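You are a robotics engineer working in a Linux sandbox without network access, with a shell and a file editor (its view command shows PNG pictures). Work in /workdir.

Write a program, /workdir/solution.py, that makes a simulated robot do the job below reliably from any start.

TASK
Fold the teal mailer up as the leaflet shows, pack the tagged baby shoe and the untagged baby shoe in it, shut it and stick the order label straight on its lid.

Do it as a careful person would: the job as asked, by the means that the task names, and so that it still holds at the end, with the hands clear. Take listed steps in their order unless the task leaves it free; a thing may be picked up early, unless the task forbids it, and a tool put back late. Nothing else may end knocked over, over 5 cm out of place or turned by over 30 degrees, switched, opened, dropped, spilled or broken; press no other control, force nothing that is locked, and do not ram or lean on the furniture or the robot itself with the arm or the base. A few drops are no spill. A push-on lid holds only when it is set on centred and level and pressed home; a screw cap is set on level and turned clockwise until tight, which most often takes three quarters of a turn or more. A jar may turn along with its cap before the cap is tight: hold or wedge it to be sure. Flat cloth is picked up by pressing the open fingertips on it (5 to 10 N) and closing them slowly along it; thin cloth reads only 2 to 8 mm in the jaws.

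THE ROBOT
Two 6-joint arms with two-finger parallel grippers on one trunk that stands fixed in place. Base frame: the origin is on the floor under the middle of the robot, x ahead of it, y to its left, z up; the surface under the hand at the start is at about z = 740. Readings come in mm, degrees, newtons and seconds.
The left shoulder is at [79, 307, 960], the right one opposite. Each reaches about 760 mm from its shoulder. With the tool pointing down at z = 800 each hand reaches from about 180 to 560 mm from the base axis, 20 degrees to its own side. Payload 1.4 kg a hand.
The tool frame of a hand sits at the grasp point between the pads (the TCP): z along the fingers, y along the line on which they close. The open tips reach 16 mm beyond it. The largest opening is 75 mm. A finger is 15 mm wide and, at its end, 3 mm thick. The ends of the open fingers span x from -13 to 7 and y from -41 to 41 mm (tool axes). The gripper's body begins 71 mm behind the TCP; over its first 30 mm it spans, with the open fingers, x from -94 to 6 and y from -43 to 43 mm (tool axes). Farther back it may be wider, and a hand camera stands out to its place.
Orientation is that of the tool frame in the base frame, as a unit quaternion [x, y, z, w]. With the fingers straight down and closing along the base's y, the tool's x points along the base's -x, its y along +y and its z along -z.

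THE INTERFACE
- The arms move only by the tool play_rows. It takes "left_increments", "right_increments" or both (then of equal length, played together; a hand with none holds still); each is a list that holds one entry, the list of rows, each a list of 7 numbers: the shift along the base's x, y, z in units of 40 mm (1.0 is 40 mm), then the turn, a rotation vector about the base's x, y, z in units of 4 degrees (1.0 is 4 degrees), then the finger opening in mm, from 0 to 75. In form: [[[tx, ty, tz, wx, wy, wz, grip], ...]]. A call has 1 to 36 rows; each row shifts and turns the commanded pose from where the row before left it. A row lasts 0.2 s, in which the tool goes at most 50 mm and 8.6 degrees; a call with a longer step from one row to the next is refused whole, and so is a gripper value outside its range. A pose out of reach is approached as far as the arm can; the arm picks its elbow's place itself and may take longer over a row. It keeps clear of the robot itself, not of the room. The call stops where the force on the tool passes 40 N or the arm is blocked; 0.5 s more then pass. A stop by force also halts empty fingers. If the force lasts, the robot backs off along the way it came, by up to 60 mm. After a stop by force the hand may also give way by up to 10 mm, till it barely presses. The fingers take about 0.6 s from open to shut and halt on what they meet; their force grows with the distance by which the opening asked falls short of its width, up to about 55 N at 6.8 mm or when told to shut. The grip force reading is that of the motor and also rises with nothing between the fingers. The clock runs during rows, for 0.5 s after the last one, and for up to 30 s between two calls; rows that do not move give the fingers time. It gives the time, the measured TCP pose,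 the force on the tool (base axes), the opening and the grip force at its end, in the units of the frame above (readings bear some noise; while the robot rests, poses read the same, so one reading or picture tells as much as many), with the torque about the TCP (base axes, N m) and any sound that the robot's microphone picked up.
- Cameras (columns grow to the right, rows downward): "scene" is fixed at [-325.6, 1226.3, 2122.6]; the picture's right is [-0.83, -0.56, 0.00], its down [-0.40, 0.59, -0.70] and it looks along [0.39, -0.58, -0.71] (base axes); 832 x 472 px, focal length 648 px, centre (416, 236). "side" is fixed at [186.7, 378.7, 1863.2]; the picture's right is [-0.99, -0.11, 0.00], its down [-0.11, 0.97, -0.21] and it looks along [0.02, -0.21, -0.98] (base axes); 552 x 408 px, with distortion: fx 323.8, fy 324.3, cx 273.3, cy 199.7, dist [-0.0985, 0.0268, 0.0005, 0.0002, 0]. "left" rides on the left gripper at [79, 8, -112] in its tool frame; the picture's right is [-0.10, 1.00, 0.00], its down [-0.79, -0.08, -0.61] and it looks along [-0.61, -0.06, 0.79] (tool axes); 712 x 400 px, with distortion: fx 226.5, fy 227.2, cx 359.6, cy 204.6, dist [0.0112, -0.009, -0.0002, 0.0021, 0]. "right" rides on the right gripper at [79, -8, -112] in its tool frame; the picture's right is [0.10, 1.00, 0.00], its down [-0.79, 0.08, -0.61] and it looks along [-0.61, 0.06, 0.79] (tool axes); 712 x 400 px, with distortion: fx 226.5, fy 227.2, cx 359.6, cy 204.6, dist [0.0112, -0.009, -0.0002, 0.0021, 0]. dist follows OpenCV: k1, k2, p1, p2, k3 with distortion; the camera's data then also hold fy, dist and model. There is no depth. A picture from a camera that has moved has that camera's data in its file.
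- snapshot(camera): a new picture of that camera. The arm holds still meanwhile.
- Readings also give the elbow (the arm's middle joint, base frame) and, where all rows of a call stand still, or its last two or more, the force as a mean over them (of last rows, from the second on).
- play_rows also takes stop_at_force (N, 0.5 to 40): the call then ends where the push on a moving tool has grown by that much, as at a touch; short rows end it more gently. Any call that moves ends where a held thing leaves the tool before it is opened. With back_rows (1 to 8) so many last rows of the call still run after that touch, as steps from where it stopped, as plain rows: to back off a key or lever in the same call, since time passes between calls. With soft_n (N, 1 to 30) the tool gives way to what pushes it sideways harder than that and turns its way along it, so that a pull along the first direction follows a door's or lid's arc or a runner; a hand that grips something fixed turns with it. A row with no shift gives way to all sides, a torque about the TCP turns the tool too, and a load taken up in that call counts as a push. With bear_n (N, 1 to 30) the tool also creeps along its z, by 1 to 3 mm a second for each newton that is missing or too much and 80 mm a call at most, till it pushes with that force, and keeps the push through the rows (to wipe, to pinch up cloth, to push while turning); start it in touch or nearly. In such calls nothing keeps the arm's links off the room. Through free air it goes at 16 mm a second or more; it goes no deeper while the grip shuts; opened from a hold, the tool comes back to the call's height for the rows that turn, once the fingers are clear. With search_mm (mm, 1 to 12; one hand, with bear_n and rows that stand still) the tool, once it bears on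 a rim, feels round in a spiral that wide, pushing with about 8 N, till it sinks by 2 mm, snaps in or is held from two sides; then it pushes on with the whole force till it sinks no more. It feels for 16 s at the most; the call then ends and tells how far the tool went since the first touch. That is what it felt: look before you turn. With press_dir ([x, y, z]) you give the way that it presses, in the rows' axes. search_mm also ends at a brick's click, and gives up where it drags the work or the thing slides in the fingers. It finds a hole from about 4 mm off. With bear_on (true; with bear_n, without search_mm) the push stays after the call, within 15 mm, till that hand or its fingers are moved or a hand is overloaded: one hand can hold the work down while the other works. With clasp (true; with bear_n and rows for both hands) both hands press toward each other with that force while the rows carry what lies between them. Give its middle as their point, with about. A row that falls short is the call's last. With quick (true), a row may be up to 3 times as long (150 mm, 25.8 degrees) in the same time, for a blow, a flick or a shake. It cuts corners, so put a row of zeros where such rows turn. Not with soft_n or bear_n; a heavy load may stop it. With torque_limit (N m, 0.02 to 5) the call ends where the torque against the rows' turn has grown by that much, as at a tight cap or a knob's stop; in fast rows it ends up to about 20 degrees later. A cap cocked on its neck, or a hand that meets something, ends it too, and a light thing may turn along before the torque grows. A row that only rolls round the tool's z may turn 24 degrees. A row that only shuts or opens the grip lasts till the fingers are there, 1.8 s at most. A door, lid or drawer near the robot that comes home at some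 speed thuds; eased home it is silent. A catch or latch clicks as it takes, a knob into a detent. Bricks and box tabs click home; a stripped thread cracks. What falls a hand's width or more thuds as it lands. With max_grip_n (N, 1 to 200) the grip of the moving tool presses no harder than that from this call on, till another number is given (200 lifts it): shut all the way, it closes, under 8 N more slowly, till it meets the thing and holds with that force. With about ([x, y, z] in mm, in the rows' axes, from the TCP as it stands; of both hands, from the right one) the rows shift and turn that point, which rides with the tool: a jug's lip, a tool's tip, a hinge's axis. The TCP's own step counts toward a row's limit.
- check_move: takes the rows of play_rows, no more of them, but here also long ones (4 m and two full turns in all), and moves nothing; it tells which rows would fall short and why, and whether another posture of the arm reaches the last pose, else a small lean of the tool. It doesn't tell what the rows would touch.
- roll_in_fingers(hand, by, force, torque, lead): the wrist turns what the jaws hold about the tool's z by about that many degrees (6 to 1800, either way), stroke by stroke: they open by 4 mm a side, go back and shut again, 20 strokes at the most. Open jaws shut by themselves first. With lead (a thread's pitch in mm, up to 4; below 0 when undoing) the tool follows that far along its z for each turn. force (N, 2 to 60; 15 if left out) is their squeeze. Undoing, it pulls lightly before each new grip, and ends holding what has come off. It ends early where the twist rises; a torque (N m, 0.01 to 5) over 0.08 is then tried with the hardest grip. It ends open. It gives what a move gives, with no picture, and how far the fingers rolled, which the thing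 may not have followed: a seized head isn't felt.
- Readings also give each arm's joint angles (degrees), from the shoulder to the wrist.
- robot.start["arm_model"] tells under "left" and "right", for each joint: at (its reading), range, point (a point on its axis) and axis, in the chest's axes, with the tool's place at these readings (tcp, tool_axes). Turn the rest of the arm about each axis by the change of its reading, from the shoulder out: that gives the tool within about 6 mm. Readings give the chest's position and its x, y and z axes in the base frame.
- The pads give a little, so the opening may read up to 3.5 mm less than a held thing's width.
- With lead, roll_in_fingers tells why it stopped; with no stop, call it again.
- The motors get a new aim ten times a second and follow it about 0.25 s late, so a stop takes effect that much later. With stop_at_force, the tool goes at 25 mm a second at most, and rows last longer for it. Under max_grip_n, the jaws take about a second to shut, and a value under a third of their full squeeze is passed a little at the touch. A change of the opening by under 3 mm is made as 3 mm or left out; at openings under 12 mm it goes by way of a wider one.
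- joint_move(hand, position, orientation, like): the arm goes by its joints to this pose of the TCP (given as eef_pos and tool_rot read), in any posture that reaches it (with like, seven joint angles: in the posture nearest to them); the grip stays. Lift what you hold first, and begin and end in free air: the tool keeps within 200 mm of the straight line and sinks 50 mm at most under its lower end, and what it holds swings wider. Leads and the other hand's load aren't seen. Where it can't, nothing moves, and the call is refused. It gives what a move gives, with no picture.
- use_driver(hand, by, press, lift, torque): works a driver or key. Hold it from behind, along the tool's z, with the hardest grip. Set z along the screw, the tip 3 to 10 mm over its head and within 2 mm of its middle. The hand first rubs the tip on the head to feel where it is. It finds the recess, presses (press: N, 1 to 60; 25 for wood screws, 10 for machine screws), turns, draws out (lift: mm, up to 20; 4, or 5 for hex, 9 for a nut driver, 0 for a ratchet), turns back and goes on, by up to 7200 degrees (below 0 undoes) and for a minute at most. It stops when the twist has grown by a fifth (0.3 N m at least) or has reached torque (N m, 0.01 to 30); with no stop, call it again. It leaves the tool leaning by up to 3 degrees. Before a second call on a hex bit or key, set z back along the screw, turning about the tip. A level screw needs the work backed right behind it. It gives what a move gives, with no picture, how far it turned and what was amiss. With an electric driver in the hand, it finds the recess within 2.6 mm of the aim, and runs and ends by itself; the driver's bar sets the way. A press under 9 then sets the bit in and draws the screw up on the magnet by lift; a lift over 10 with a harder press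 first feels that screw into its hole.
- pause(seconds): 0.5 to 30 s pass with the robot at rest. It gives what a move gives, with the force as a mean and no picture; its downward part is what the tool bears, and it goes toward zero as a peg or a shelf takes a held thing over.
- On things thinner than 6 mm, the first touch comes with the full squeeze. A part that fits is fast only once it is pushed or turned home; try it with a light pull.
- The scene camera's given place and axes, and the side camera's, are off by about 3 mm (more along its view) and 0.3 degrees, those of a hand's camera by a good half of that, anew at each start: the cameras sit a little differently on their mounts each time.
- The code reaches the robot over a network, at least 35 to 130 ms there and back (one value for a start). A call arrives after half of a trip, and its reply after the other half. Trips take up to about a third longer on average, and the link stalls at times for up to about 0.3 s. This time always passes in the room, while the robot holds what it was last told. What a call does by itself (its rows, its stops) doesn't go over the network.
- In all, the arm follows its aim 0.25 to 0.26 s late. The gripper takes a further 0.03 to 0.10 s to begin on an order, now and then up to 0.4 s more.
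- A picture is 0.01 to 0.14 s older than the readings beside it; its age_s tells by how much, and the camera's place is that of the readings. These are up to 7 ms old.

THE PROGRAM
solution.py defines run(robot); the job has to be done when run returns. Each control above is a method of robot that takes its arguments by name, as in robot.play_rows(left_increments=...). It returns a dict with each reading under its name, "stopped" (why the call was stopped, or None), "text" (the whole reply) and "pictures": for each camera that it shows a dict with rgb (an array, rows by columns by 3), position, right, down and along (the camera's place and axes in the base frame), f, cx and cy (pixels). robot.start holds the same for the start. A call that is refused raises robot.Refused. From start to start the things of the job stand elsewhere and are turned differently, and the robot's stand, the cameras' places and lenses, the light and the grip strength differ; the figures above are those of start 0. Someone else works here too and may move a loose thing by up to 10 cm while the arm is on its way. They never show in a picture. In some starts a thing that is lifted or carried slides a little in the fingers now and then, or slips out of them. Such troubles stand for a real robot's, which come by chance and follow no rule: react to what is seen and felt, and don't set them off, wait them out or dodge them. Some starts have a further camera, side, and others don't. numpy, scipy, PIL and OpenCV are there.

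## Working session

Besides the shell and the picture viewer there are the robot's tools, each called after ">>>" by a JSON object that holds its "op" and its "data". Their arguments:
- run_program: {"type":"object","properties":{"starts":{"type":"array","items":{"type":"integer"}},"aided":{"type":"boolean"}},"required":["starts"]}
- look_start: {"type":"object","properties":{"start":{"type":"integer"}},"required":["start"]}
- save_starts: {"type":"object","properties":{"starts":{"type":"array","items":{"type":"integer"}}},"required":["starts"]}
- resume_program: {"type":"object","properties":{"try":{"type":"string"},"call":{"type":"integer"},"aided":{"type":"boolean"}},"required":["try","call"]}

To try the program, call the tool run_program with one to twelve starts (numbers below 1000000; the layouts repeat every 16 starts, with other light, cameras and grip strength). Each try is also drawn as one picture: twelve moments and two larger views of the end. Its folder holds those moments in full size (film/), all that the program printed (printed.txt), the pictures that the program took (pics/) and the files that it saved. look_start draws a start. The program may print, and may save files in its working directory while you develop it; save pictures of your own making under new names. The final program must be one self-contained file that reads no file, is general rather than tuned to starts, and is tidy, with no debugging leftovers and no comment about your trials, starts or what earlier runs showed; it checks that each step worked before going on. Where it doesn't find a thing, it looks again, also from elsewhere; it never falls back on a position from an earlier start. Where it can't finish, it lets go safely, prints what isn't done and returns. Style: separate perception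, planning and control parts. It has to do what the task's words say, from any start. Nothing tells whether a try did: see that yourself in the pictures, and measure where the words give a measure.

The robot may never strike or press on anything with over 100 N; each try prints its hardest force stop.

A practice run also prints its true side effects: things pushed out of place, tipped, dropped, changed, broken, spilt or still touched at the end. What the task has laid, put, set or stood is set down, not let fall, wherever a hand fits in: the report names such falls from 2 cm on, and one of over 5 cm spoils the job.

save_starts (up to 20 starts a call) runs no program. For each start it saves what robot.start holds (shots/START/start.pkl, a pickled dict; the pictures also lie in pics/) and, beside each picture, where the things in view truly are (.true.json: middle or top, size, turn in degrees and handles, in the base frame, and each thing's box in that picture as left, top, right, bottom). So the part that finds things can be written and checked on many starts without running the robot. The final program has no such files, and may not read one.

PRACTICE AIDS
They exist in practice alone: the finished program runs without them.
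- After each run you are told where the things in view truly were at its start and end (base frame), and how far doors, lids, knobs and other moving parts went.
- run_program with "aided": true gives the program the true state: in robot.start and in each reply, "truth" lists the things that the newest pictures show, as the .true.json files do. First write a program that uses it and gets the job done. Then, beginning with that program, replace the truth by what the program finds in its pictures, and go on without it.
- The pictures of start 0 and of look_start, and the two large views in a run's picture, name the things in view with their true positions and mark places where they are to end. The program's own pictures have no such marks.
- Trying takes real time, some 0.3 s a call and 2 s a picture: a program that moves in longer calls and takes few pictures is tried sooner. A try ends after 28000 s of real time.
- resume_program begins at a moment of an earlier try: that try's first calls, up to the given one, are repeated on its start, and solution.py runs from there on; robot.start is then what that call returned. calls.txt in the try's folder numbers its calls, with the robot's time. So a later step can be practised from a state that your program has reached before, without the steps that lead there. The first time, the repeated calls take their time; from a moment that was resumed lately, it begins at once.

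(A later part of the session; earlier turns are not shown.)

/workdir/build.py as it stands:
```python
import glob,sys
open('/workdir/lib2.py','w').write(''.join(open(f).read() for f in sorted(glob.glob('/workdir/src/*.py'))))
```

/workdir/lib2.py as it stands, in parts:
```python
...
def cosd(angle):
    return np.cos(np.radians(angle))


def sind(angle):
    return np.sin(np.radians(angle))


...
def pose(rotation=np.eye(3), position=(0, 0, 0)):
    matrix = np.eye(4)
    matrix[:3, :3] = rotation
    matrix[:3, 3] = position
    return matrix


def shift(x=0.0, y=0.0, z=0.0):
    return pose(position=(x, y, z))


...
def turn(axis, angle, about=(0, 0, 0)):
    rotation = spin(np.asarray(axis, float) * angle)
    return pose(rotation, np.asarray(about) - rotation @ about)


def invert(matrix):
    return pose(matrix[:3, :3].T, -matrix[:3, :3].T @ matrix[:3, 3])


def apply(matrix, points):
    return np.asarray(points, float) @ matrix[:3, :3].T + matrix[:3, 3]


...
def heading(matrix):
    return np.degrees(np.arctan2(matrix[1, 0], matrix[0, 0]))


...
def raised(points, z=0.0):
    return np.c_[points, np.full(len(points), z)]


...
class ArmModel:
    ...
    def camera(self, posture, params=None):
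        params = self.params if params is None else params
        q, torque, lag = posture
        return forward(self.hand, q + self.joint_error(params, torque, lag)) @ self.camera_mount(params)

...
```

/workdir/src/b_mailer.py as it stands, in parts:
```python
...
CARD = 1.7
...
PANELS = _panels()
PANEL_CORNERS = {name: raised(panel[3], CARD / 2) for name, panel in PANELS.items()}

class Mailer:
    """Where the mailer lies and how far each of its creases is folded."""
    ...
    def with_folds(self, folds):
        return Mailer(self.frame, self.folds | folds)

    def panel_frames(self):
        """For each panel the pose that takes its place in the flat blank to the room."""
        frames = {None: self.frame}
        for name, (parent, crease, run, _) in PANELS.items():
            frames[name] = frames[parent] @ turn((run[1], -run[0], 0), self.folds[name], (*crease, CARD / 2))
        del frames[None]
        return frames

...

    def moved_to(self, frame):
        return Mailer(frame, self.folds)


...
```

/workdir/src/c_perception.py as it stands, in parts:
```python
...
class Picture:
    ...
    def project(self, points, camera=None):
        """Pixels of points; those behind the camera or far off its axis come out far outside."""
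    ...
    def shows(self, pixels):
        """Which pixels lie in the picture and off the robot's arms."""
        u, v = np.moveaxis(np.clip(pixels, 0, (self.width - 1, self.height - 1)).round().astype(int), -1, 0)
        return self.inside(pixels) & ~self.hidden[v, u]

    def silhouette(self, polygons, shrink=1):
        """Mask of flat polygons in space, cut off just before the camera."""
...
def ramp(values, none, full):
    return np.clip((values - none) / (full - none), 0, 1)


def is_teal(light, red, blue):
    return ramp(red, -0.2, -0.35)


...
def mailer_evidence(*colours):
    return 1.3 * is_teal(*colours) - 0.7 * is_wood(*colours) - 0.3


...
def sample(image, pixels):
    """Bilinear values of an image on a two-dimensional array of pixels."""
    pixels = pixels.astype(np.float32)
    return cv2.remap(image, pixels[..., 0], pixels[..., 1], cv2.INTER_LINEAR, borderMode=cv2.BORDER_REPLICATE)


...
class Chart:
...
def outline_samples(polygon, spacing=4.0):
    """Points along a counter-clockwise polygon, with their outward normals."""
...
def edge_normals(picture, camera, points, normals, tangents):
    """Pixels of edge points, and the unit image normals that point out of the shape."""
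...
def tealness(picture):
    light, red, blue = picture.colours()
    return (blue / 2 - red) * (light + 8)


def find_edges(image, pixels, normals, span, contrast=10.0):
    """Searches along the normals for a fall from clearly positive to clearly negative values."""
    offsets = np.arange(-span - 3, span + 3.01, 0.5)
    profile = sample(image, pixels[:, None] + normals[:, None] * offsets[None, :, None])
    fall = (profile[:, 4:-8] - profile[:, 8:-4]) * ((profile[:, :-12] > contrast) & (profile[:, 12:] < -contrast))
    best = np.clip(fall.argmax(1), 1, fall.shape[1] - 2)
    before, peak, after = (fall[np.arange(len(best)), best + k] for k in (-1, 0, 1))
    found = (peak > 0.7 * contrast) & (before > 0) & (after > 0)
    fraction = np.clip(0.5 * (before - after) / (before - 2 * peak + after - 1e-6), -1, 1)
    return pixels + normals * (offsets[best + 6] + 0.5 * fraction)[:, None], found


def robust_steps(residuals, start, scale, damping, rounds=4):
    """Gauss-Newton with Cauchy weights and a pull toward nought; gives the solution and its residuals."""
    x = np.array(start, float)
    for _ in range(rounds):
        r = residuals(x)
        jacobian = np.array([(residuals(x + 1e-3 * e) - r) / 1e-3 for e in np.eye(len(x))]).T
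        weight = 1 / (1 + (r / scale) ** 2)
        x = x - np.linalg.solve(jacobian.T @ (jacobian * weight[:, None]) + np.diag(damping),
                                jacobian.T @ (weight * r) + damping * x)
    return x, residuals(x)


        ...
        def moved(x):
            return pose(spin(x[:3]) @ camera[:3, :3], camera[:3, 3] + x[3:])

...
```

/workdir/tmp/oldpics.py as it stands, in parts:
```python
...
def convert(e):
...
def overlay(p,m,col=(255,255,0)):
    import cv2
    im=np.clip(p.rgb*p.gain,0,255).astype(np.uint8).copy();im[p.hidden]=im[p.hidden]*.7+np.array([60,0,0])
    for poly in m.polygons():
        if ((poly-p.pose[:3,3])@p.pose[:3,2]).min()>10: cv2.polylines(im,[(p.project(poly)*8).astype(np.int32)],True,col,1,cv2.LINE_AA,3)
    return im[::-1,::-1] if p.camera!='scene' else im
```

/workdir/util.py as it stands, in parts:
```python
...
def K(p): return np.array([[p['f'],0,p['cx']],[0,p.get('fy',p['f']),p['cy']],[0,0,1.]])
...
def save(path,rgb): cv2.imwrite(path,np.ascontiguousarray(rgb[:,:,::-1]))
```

View /workdir/tmp/o.png

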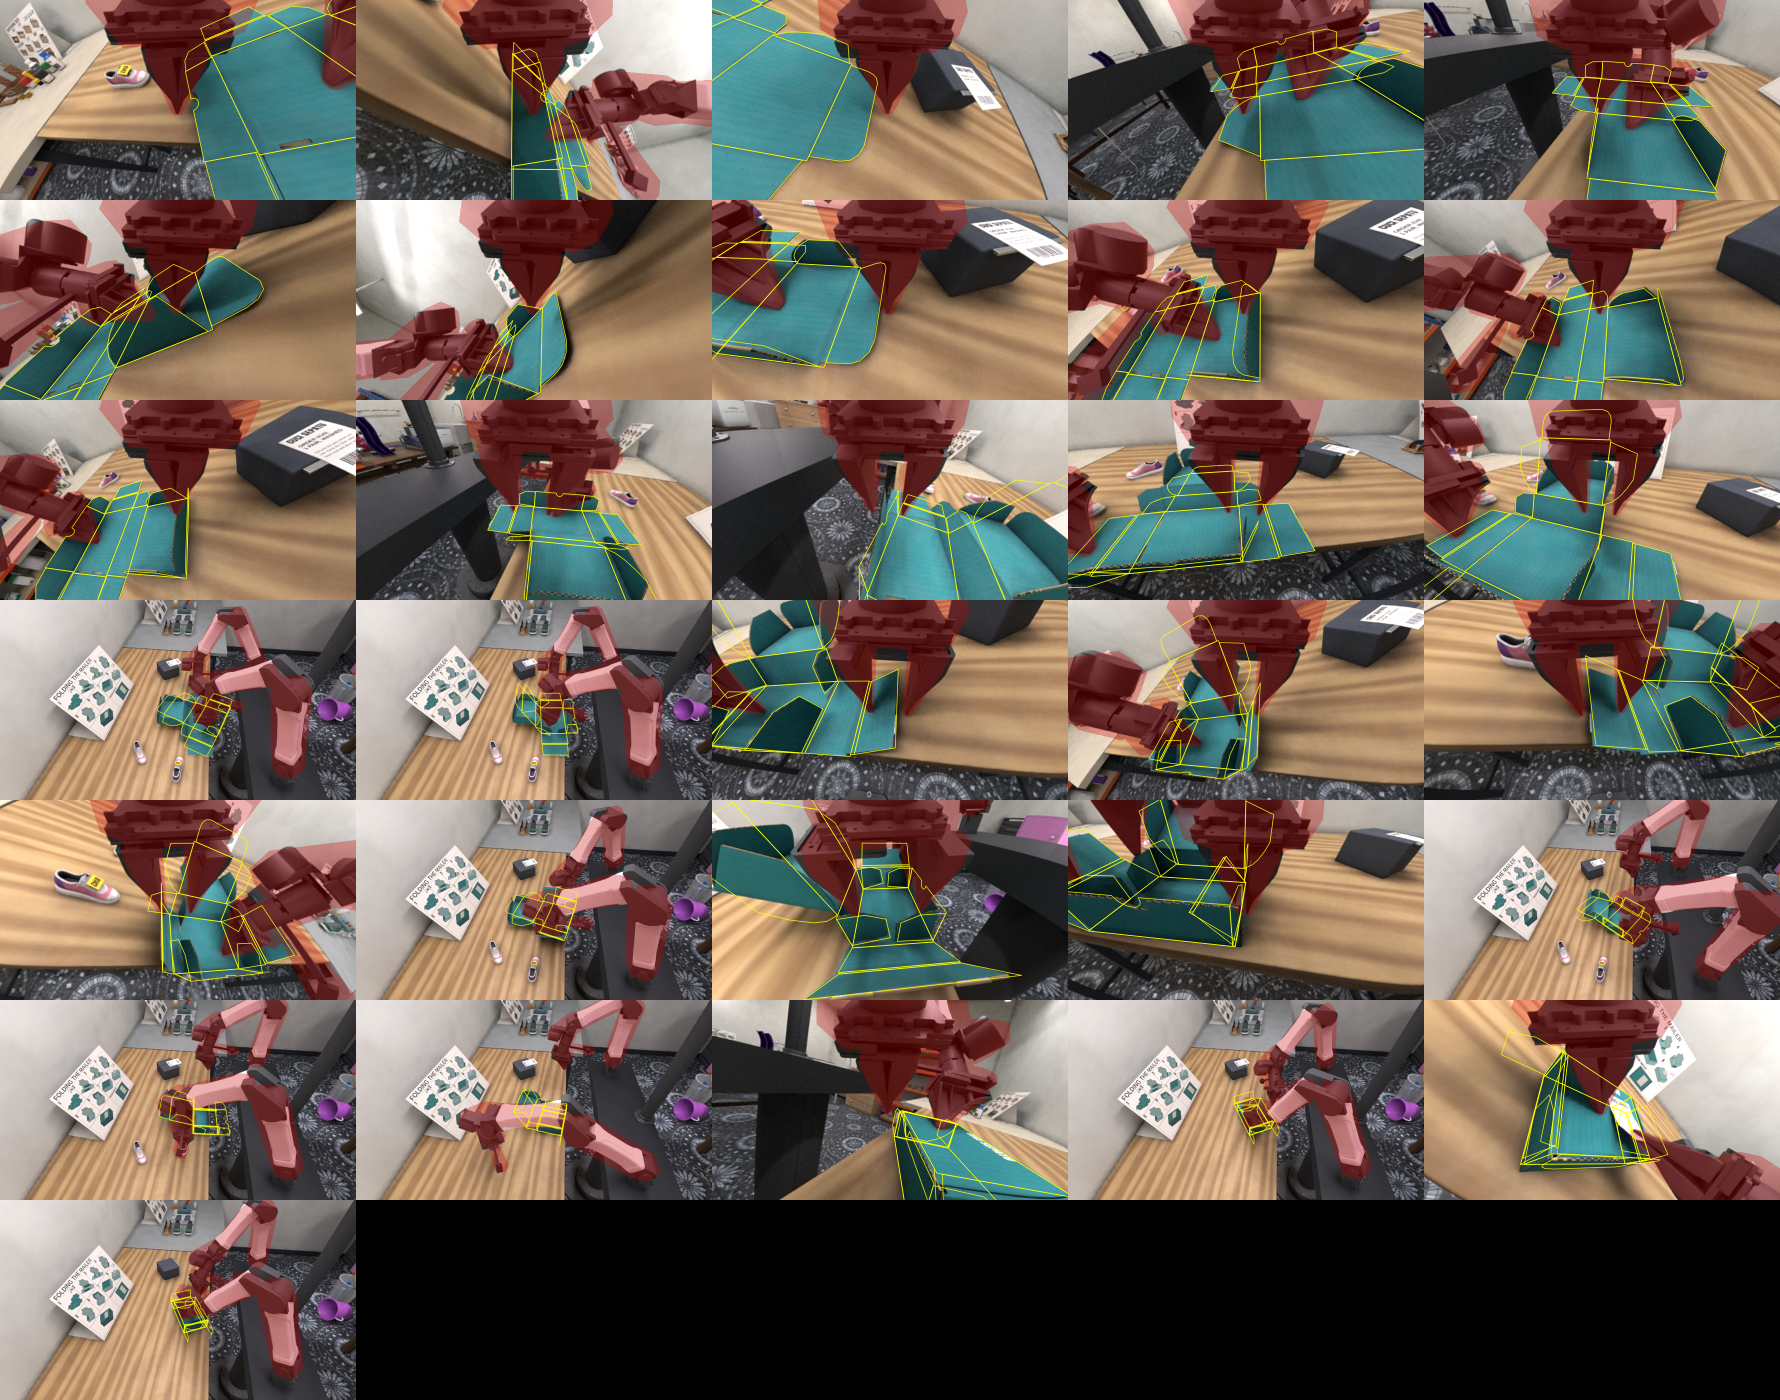

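```bash
cd /workdir && python3 - <<'E'
s=open('src/c_perception.py').read()
i=s.index('_RIMS = ')
s=s[:i]+'''def _panel_map():
    """The flat blank in cells of one millimetre, each with its panel's number."""
    cells = np.full((2 * MAP_REACH, 2 * MAP_REACH), 255, np.uint8)
    for index, panel in enumerate(PANELS.values()):
        cv2.fillPoly(cells, [((panel[3] + MAP_REACH) * 8).round().astype(np.int32)], index, shift=3)
    return cells


def panel_at(points):
    u, v = np.moveaxis(np.clip(points[..., :2] + MAP_REACH + 0.5, 0, 2 * MAP_REACH - 1).astype(int), -1, 0)
    return PANEL_MAP[v, u]


MAP_REACH = 300
PANEL_MAP = _panel_map()
_RIMS = [outline_samples(panel[3], 6.0) for panel in PANELS.values()]
RIM_PANEL = np.concatenate([np.full(len(points), index) for index, (points, _) in enumerate(_RIMS)])
RIM_POINTS, RIM_NORMALS = (np.vstack(part) for part in zip(*_RIMS))
RIM_NEIGHBOUR = panel_at(RIM_POINTS + 3 * RIM_NORMALS)


def in_plain_sight(frames, eye, points):
    """Which points no panel hides from an eye."""
    local = (np.vstack([eye, points]) - frames[:, None, :3, 3]) @ frames[:, :3, :3] - CARD / 2 * Z
    eyes, local = local[:, :1], local[:, 1:]
    behind = (eyes[..., 2] * local[..., 2] < 0) & (np.abs(local[..., 2]) > 1.5)
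    crossing = eyes + (local - eyes) * (eyes[..., 2:] / (eyes[..., 2:] - local[..., 2:] + 1e-9))
    return ~(behind & (panel_at(crossing) == np.arange(len(frames))[:, None])).any(0)


class MailerView:
    """One picture, prepared for comparing it with models of the mailer."""

    SHRINK, DIRECTIONS, EDGE_WORTH = 3, 6, 5.0

    def __init__(self, picture):
        self.picture = picture
        colours = picture.colours()
        teal = is_teal(*colours).astype(np.float32)
        self.tealness = tealness(picture)
        self.shade = np.log(colours[0] + 8)
        self.area = self.shrunk(mailer_evidence(*colours) * ~picture.hidden) * self.SHRINK**2
        self.teal = float((teal * ~picture.hidden).sum())
        features = cv2.GaussianBlur(np.dstack([self.shade * 16, teal * 6]), (0, 0), 1.2)
        du, dv = (cv2.Sobel(features, cv2.CV_32F, *order, scale=1 / 8) for order in ((1, 0), (0, 1)))
        near_teal = cv2.dilate(teal, np.ones((5, 5), np.uint8))
        self.edges = []
        for angle in np.arange(self.DIRECTIONS) * 180 / self.DIRECTIONS:
            across, along = (np.abs(du * cosd(a) + dv * sind(a)).max(2) for a in (angle, angle + 90))
            strength = cv2.dilate(ramp(across - along, 0.1, 0.7) * near_teal, np.ones((5, 5), np.uint8))
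            self.edges.append(cv2.blur(strength, (5, 5)))
        self.edges = np.array(self.edges)

    def shrunk(self, image):
        rows, columns = (size // self.SHRINK for size in image.shape)
        return cv2.resize(image[:rows * self.SHRINK, :columns * self.SHRINK].astype(np.float32), (columns, rows),
                          interpolation=cv2.INTER_AREA)

    def rims(self, frames):
        """The rim points that should show as edges: number, place on the panel, pixel, normal and scale."""
        eye = self.picture.pose[:3, 3]
        rotations, origins = frames[RIM_PANEL, :3, :3], frames[RIM_PANEL, :3, 3]
        local = RIM_POINTS + CARD * Z * (((eye - origins) * rotations[:, :, 2]).sum(1) > 0)[:, None]
        points, normals, tangents = (np.einsum("nij,nj->ni", rotations, v)
                                     for v in (local, RIM_NORMALS, np.cross(Z, RIM_NORMALS)))
        points += origins
        pixels, across = edge_normals(self.picture, None, points, normals, tangents)
        neighbours = frames[np.minimum(RIM_NEIGHBOUR, len(frames) - 1), :3, 2]
        smooth = (RIM_NEIGHBOUR < len(frames)) & ((neighbours * rotations[:, :, 2]).sum(1) > cosd(25))
        shown = np.flatnonzero(~smooth & self.picture.shows(pixels))
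        shown = shown[in_plain_sight(frames, eye, points[shown])]
        scale = np.linalg.norm(self.picture.project(points[shown] + tangents[shown]) - pixels[shown], axis=1)
        return shown, local[shown], pixels[shown], across[shown], scale

    def covered(self, polygons):
        """Teal that a model covers, less what it covers wrongly, in pixels."""
        return self.area[self.picture.silhouette(polygons, self.SHRINK) > 0].sum()

    def edge_support(self, frames):
        _, _, pixels, across, scale = self.rims(frames)
        direction = np.round(np.arctan2(across[:, 1], across[:, 0]) / np.pi * self.DIRECTIONS).astype(int)
        u, v = pixels.round().astype(int).T
        return self.EDGE_WORTH * 6.0 * np.minimum(scale, 2.5) @ (self.edges[direction % self.DIRECTIONS, v, u] - 0.35)

    def match_edges(self, mailer, span):
        """Rim points that have an edge near them: panel, place on it, the edge's pixel and its normal."""
        shown, local, pixels, across, _ = self.rims(mailer.frames())
        inner = sample(self.picture.silhouette(mailer.polygons()), (pixels + 3.5 * across)[None])[0] > 0
        edges, found = find_edges(self.tealness, pixels, across, span)
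        steps, stepped = find_steps(self.shade, pixels, across, span)
        edges = np.where(inner[:, None], steps, edges)
        found = np.where(inner, stepped, found) & self.picture.shows(edges)
        return RIM_PANEL[shown[found]], local[found], edges[found], across[found]


class MailerTracker:
    """Fits the mailer's model to pictures: first by search, then by least squares on its edges."""

    def __init__(self, pictures):
        self.views = [MailerView(picture) for picture in pictures]
        self.teal = sum(view.teal for view in self.views) + 1.0

    def overlap(self, mailer):
        polygons = mailer.polygons()
        return sum(view.covered(polygons) for view in self.views) / self.teal

    def score(self, mailer):
        frames = mailer.frames()
        return self.overlap(mailer) + sum(view.edge_support(frames) for view in self.views) / self.teal

    def search_place(self, mailer, step, score):
        best = score(mailer)
        while step >= 2:
            moves = [m for s in (step, -step) for m in (shift(x=s), shift(y=s), turn(Z, s / 2.5))]
            trials = [mailer.moved_to(mailer.frame @ move) for move in moves]
            scores = [score(trial) for trial in trials]
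            if max(scores) > best:
                best, mailer = max(scores), trials[int(np.argmax(scores))]
            else:
                step /= 2
        return mailer

    def search_fold(self, mailer, name, low, high, expected):
        angles = np.r_[np.arange(low, high + 0.1, 3.0), expected]
        scores = [self.score(mailer.with_folds({name: angle})) - 4e-3 * min(1.0, abs(angle - expected) / 30)
                  for angle in angles]
        return mailer.with_folds({name: angles[np.argmax(scores)]})

    def refine(self, mailer, spreads):
        """Also gives how many rim points agree with the fit."""
        damping = 3.0 / np.array([4.0, 4.0, 2.0, *spreads.values()]) ** 2

        def model(x):
            folds = {name: mailer.folds[name] + change for name, change in zip(spreads, x[3:])}
            return Mailer(mailer.frame @ shift(*x[:2]) @ turn(Z, x[2]), mailer.folds | folds)

        def residuals(x):
            frames = model(x).frames()
            return np.concatenate([
                ((view.picture.project(np.einsum("nij,nj->ni", frames[panel, :3, :3], local) + frames[panel, :3, 3])
                  - edges) * across).sum(1) for view, (panel, local, edges, across) in zip(self.views, seen)])

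        x = np.zeros(len(damping))
        for span in (8, 5, 4):
            seen = [view.match_edges(model(x), span) for view in self.views]
            x, errors = robust_steps(residuals, x, span / 4, damping, rounds=2)
        return model(x), int((np.abs(errors) < 1.5).sum())

    def fit(self, mailer, doubtful):
        """The mailer as the pictures show it; doubtful gives the range of each fold that may be far off."""
        expected = mailer.folds
        mailer = max(mailer, self.search_place(mailer, 8.0, self.overlap), key=self.score)
        for _ in range(2):
            for name, (low, high) in doubtful.items():
                mailer = self.search_fold(mailer, name, low, high, expected[name])
            mailer = self.search_place(mailer, 4.0, self.score)
        spreads = {name: 4.0 if name in doubtful else 1.5 for name, angle in mailer.folds.items()
                   if name in doubtful or abs(angle) > 3}
        return self.refine(mailer, spreads)

    def find_again(self, mailer):
        """Looks for a mailer that has been moved."""
        trials = [mailer.moved_to(shift(x, y) @ mailer.frame @ turn(Z, yaw))
                  for x, y, yaw in itertools.product(range(-120, 121, 40), range(-120, 121, 40), (-20, 0, 20))]
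        trials.sort(key=self.overlap, reverse=True)
        return max((self.search_place(trial, 16.0, self.overlap) for trial in trials[:3]), key=self.score)
'''
old=s[s.index('def find_edges('):s.index('def robust_steps(')]
s=s.replace(old,'''def profiles(image, pixels, normals, span):
    """Values along the normals, half a pixel apart, to three pixels beyond the span."""
    offsets = np.arange(-span - 3, span + 3.01, 0.5)
    points = pixels[:, None] + normals[:, None] * offsets[None, :, None]
    return sample(image, points) if len(points) else np.zeros((0, len(offsets)))


def strongest(change, pixels, normals, least):
    """Pixels where a change along the normals peaks, and whether it is large enough."""
    best = np.clip(change.argmax(1), 1, change.shape[1] - 2)
    before, peak, after = (change[np.arange(len(best)), best + k] for k in (-1, 0, 1))
    fraction = np.clip(0.5 * (before - after) / (before - 2 * peak + after - 1e-6), -1, 1)
    offset = 0.5 * (best + fraction - (change.shape[1] - 1) / 2)
    return pixels + normals * offset[:, None], (peak > least) & (before > 0) & (after > 0)


def find_edges(image, pixels, normals, span, contrast=8.0):
    """Searches along the normals for a fall from clearly positive to clearly negative values."""
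    values = profiles(image, pixels, normals, span)
    fall = (values[:, 4:-8] - values[:, 8:-4]) * ((values[:, :-12] > contrast) & (values[:, 12:] < -contrast))
    return strongest(fall, pixels, normals, 0.7 * contrast)


def find_steps(shade, pixels, normals, span):
    """Searches along the normals for a step in shade, up or down."""
    values = profiles(shade, pixels, normals, span)
    return strongest(np.abs(values[:, 4:-8] - values[:, 8:-4]), pixels, normals, 0.12)


''')
open('src/c_perception.py','w').write(s)
s=open('src/b_mailer.py').read()
old=s[s.index('    def panel_frames(self):'):s.index('    def moved_to(')]
s=s.replace(old,'''    def frames(self):
        """For each panel the pose that takes its place in the flat blank to the room."""
        frames = {None: self.frame}
        for name, (parent, crease, run, _) in PANELS.items():
            frames[name] = frames[parent] @ turn((run[1], -run[0], 0), self.folds[name], (*crease, CARD / 2))
        return np.array([frames[name] for name in PANELS])

    def polygons(self):
        return [apply(frame, corners) for frame, corners in zip(self.frames(), PANEL_CORNERS)]

    def boxes(self):
        return [(frame, corners.min(0) - Z, corners.max(0) + Z) for frame, corners in zip(self.frames(), PANEL_CORNERS)]

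''')
s=s.replace('PANEL_CORNERS = {name: raised(panel[3], CARD / 2) for name, panel in PANELS.items()}','PANEL_CORNERS = [raised(panel[3], CARD / 2) for panel in PANELS.values()]')
open('src/b_mailer.py','w').write(s)
E
python3 build.py && python3 - <<'E'
import lib2 as N,cv2,numpy as np
print({n:int(np.sign(cv2.contourArea(p[3].astype(np.float32),True))) for n,p in N.PANELS.items()})
E
python3 - <<'E'
s=open('/workdir/tmp/oldpics.py').read()
s+='''
def series(n):
    """(picture, true mailer) with fold angles carried over from neighbouring pictures"""
    R=[convert(e) for e in run(n)];K=[{dev.LONG[dev.SHORT[k[12:]]]:t['now'] for k,t in T.items() if 'now' in t} for _,_,T in R];out=[]
    for i,(p,m,T) in enumerate(R):
        f={}
        for j in sorted(range(len(R)),key=lambda j:-abs(j-i-.2)): f|=K[j]
        out.append((p,m and N.Mailer(m.frame,f),T))
    return out
'''
open('/workdir/tmp/oldpics.py','w').write(s)
E
cat > tmp/t1.py <<'E'
import sys,time;sys.path.insert(0,'/workdir/tmp')
from oldpics import *
from util import save
import cv2
rng=np.random.default_rng(0)
ims=[]
for n,idx,keys in ((38,(0,1,3),['front']),(44,(0,1,5),['left wing','right wing']),(45,(0,1,3,6,8),['tuck']),(49,(7,),['back','lid']),(50,(0,5,10),['right front ear','right back ear']),(51,(4,9),['left front ear','left back ear']),(64,(1,6,8,13),['right outer','right inner','left outer','left inner']),(67,(1,7),['right outer']),(70,(9,21,34),['lid'])):
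    R=series(n)
    for i in idx:
        p,m,T=R[i]
        if m is None or p.camera=='scene': print(n,i,'no truth');continue
        g=N.Mailer(m.frame@N.shift(*rng.normal(0,5,2))@N.turn(N.Z,rng.normal(0,3)),{k:v+(rng.normal(0,2.5) if abs(v)>3 else 0) for k,v in m.folds.items()}|{k:m.folds[k]+rng.choice([-20,20]) for k in keys})
        t=time.time();tr=N.MailerTracker([p]);f,sup=tr.fit(g,{k:((-80,110) if k=='lid' else (-12,172) if n in(45,38) else (-12,110)) for k in keys});t=time.time()-t
        D=N.invert(m.frame)@f.frame
        print(n,i,p.camera[0],f'{t:.1f}s sup {sup} ov {tr.overlap(f):.2f} score {tr.score(f):.2f}/{tr.score(m):.2f} d',D[:2,3],round(N.heading(D),1),' '.join(f'{dev.INV[k]} {f.folds[k]:.0f}/{m.folds[k]:.0f}' for k in keys))
        ims.append(cv2.resize(overlay(p,f),(356,200),interpolation=cv2.INTER_AREA))
while len(ims)%5: ims.append(ims[0]*0)
save('/workdir/tmp/o.png',np.vstack([np.hstack(ims[i:i+5]) for i in range(0,len(ims),5)]))
E
python3 tmp/t1.py
```

```text
{'base': 1, 'front': 1, 'back': 1, 'lid': 1, 'tuck': 1, 'left front ear': 1, 'left back ear': 1, 'left outer': 1, 'left top': 1, 'left inner': 1, 'left wing': 1, 'right front ear': 1, 'right back ear': 1, 'right outer': 1, 'right top': 1, 'right inner': 1, 'right wing': 1}
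38 0 l 0.6s sup 26 ov 0.98 score 0.99/0.99 d [ 1.1 -4. ] -0.4 F -11/9
38 1 l 0.7s sup 121 ov 0.96 score 1.08/1.08 d [-0.1 -0.1] 0.6 F 47/91
38 3 l 0.6s sup 124 ov 0.95 score 1.03/1.02 d [0.5 0.6] 0.6 F 77/77
44 0 r 0.6s sup 28 ov 0.98 score 1.01/0.96 d [4.3 1.7] -1.0 Lw 100/94 Rw 7/8
44 1 r 0.5s sup 64 ov 0.98 score 1.01/0.99 d [9.  4.8] 0.3 Lw 106/94 Rw 21/8
44 5 r 0.5s sup 140 ov 0.97 score 1.05/1.02 d [1.6 0.4] -0.3 Lw 95/94 Rw 94/92
45 0 r 0.5s sup 66 ov 0.95 score 1.01/0.95 d [ 4.5 -0.5] 0.1 T -11/8
45 1 r 0.6s sup 183 ov 0.96 score 1.06/1.05 d [2.  0.3] -0.7 T 83/81
45 3 r 0.5s sup 219 ov 0.95 score 1.07/1.08 d [2.  1.5] -0.6 T 73/91
45 6 r 0.6s sup 232 ov 0.96 score 1.06/1.03 d [ 3.  -1.4] -0.4 T 90/91
45 8 r 0.5s sup 293 ov 0.96 score 1.08/1.06 d [2.6 0.2] -0.5 T 69/91
49 7 r 0.8s sup 196 ov 0.96 score 1.07/1.06 d [-0.3 -0.2] 0.4 B 64/63 lid -66/-65
50 0 r 0.7s sup 161 ov 0.88 score 0.93/0.94 d [-7.2  0.5] -0.1 Rfe 9/-11 Rbe -25/-5
50 5 r 0.7s sup 201 ov 0.93 score 1.04/1.04 d [-1. -0.] -0.3 Rfe 80/78 Rbe -23/-4
50 10 r 0.6s sup 253 ov 0.95 score 1.03/1.02 d [-1.7  1.4] 0.2 Rfe 78/78 Rbe 77/77
51 4 l 0.7s sup 221 ov 0.92 score 1.04/1.04 d [-0.2  1.7] -0.3 Lfe 78/78 Lbe 14/-4
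51 9 l 0.7s sup 312 ov 0.96 score 1.05/1.05 d [-1.5  0.4] -0.1 Lfe 79/78 Lbe 77/77
64 1 r 1.0s sup 50 ov 0.91 score 0.92/0.93 d [40.  -2.7] 0.1 Ro 24/0 Ri 31/15 Lo 24/1 Li 3/20
64 6 r 1.1s sup 100 ov 0.64 score 0.69/0.84 d [26.1 -0.4] -1.0 Ro 58/38 Ri 37/15 Lo -7/1 Li 39/20
64 8 l 1.0s sup 61 ov 0.91 score 0.92/1.02 d [-35.   -0.3] 0.1 Ro 58/38 Ri 35/15 Lo 19/0 Li 25/6
64 13 l 1.1s sup 112 ov 0.78 score 0.84/0.97 d [-25.3  -0.1] -0.3 Ro 32/38 Ri 20/15 Lo 54/38 Li 103/6
67 1 l 0.6s sup 260 ov 0.95 score 1.08/1.05 d [-1.2  2.3] -0.3 Ro 63/34
67 7 r 0.5s sup 130 ov 0.95 score 1.06/1.03 d [ 0.4 -3.4] -0.3 Ro 88/90
70 9 r 0.7s sup 162 ov 0.96 score 1.13/1.14 d [-0.2 -0.1] -0.4 lid 91/89
70 21 l 0.6s sup 209 ov 0.88 score 1.14/1.19 d [-0.7  0.4] -0.3 lid 98/91
70 34 l 0.6s sup 241 ov 0.84 score 1.09/1.16 d [-0.3 -0.2] 0.3 lid 89/78
```

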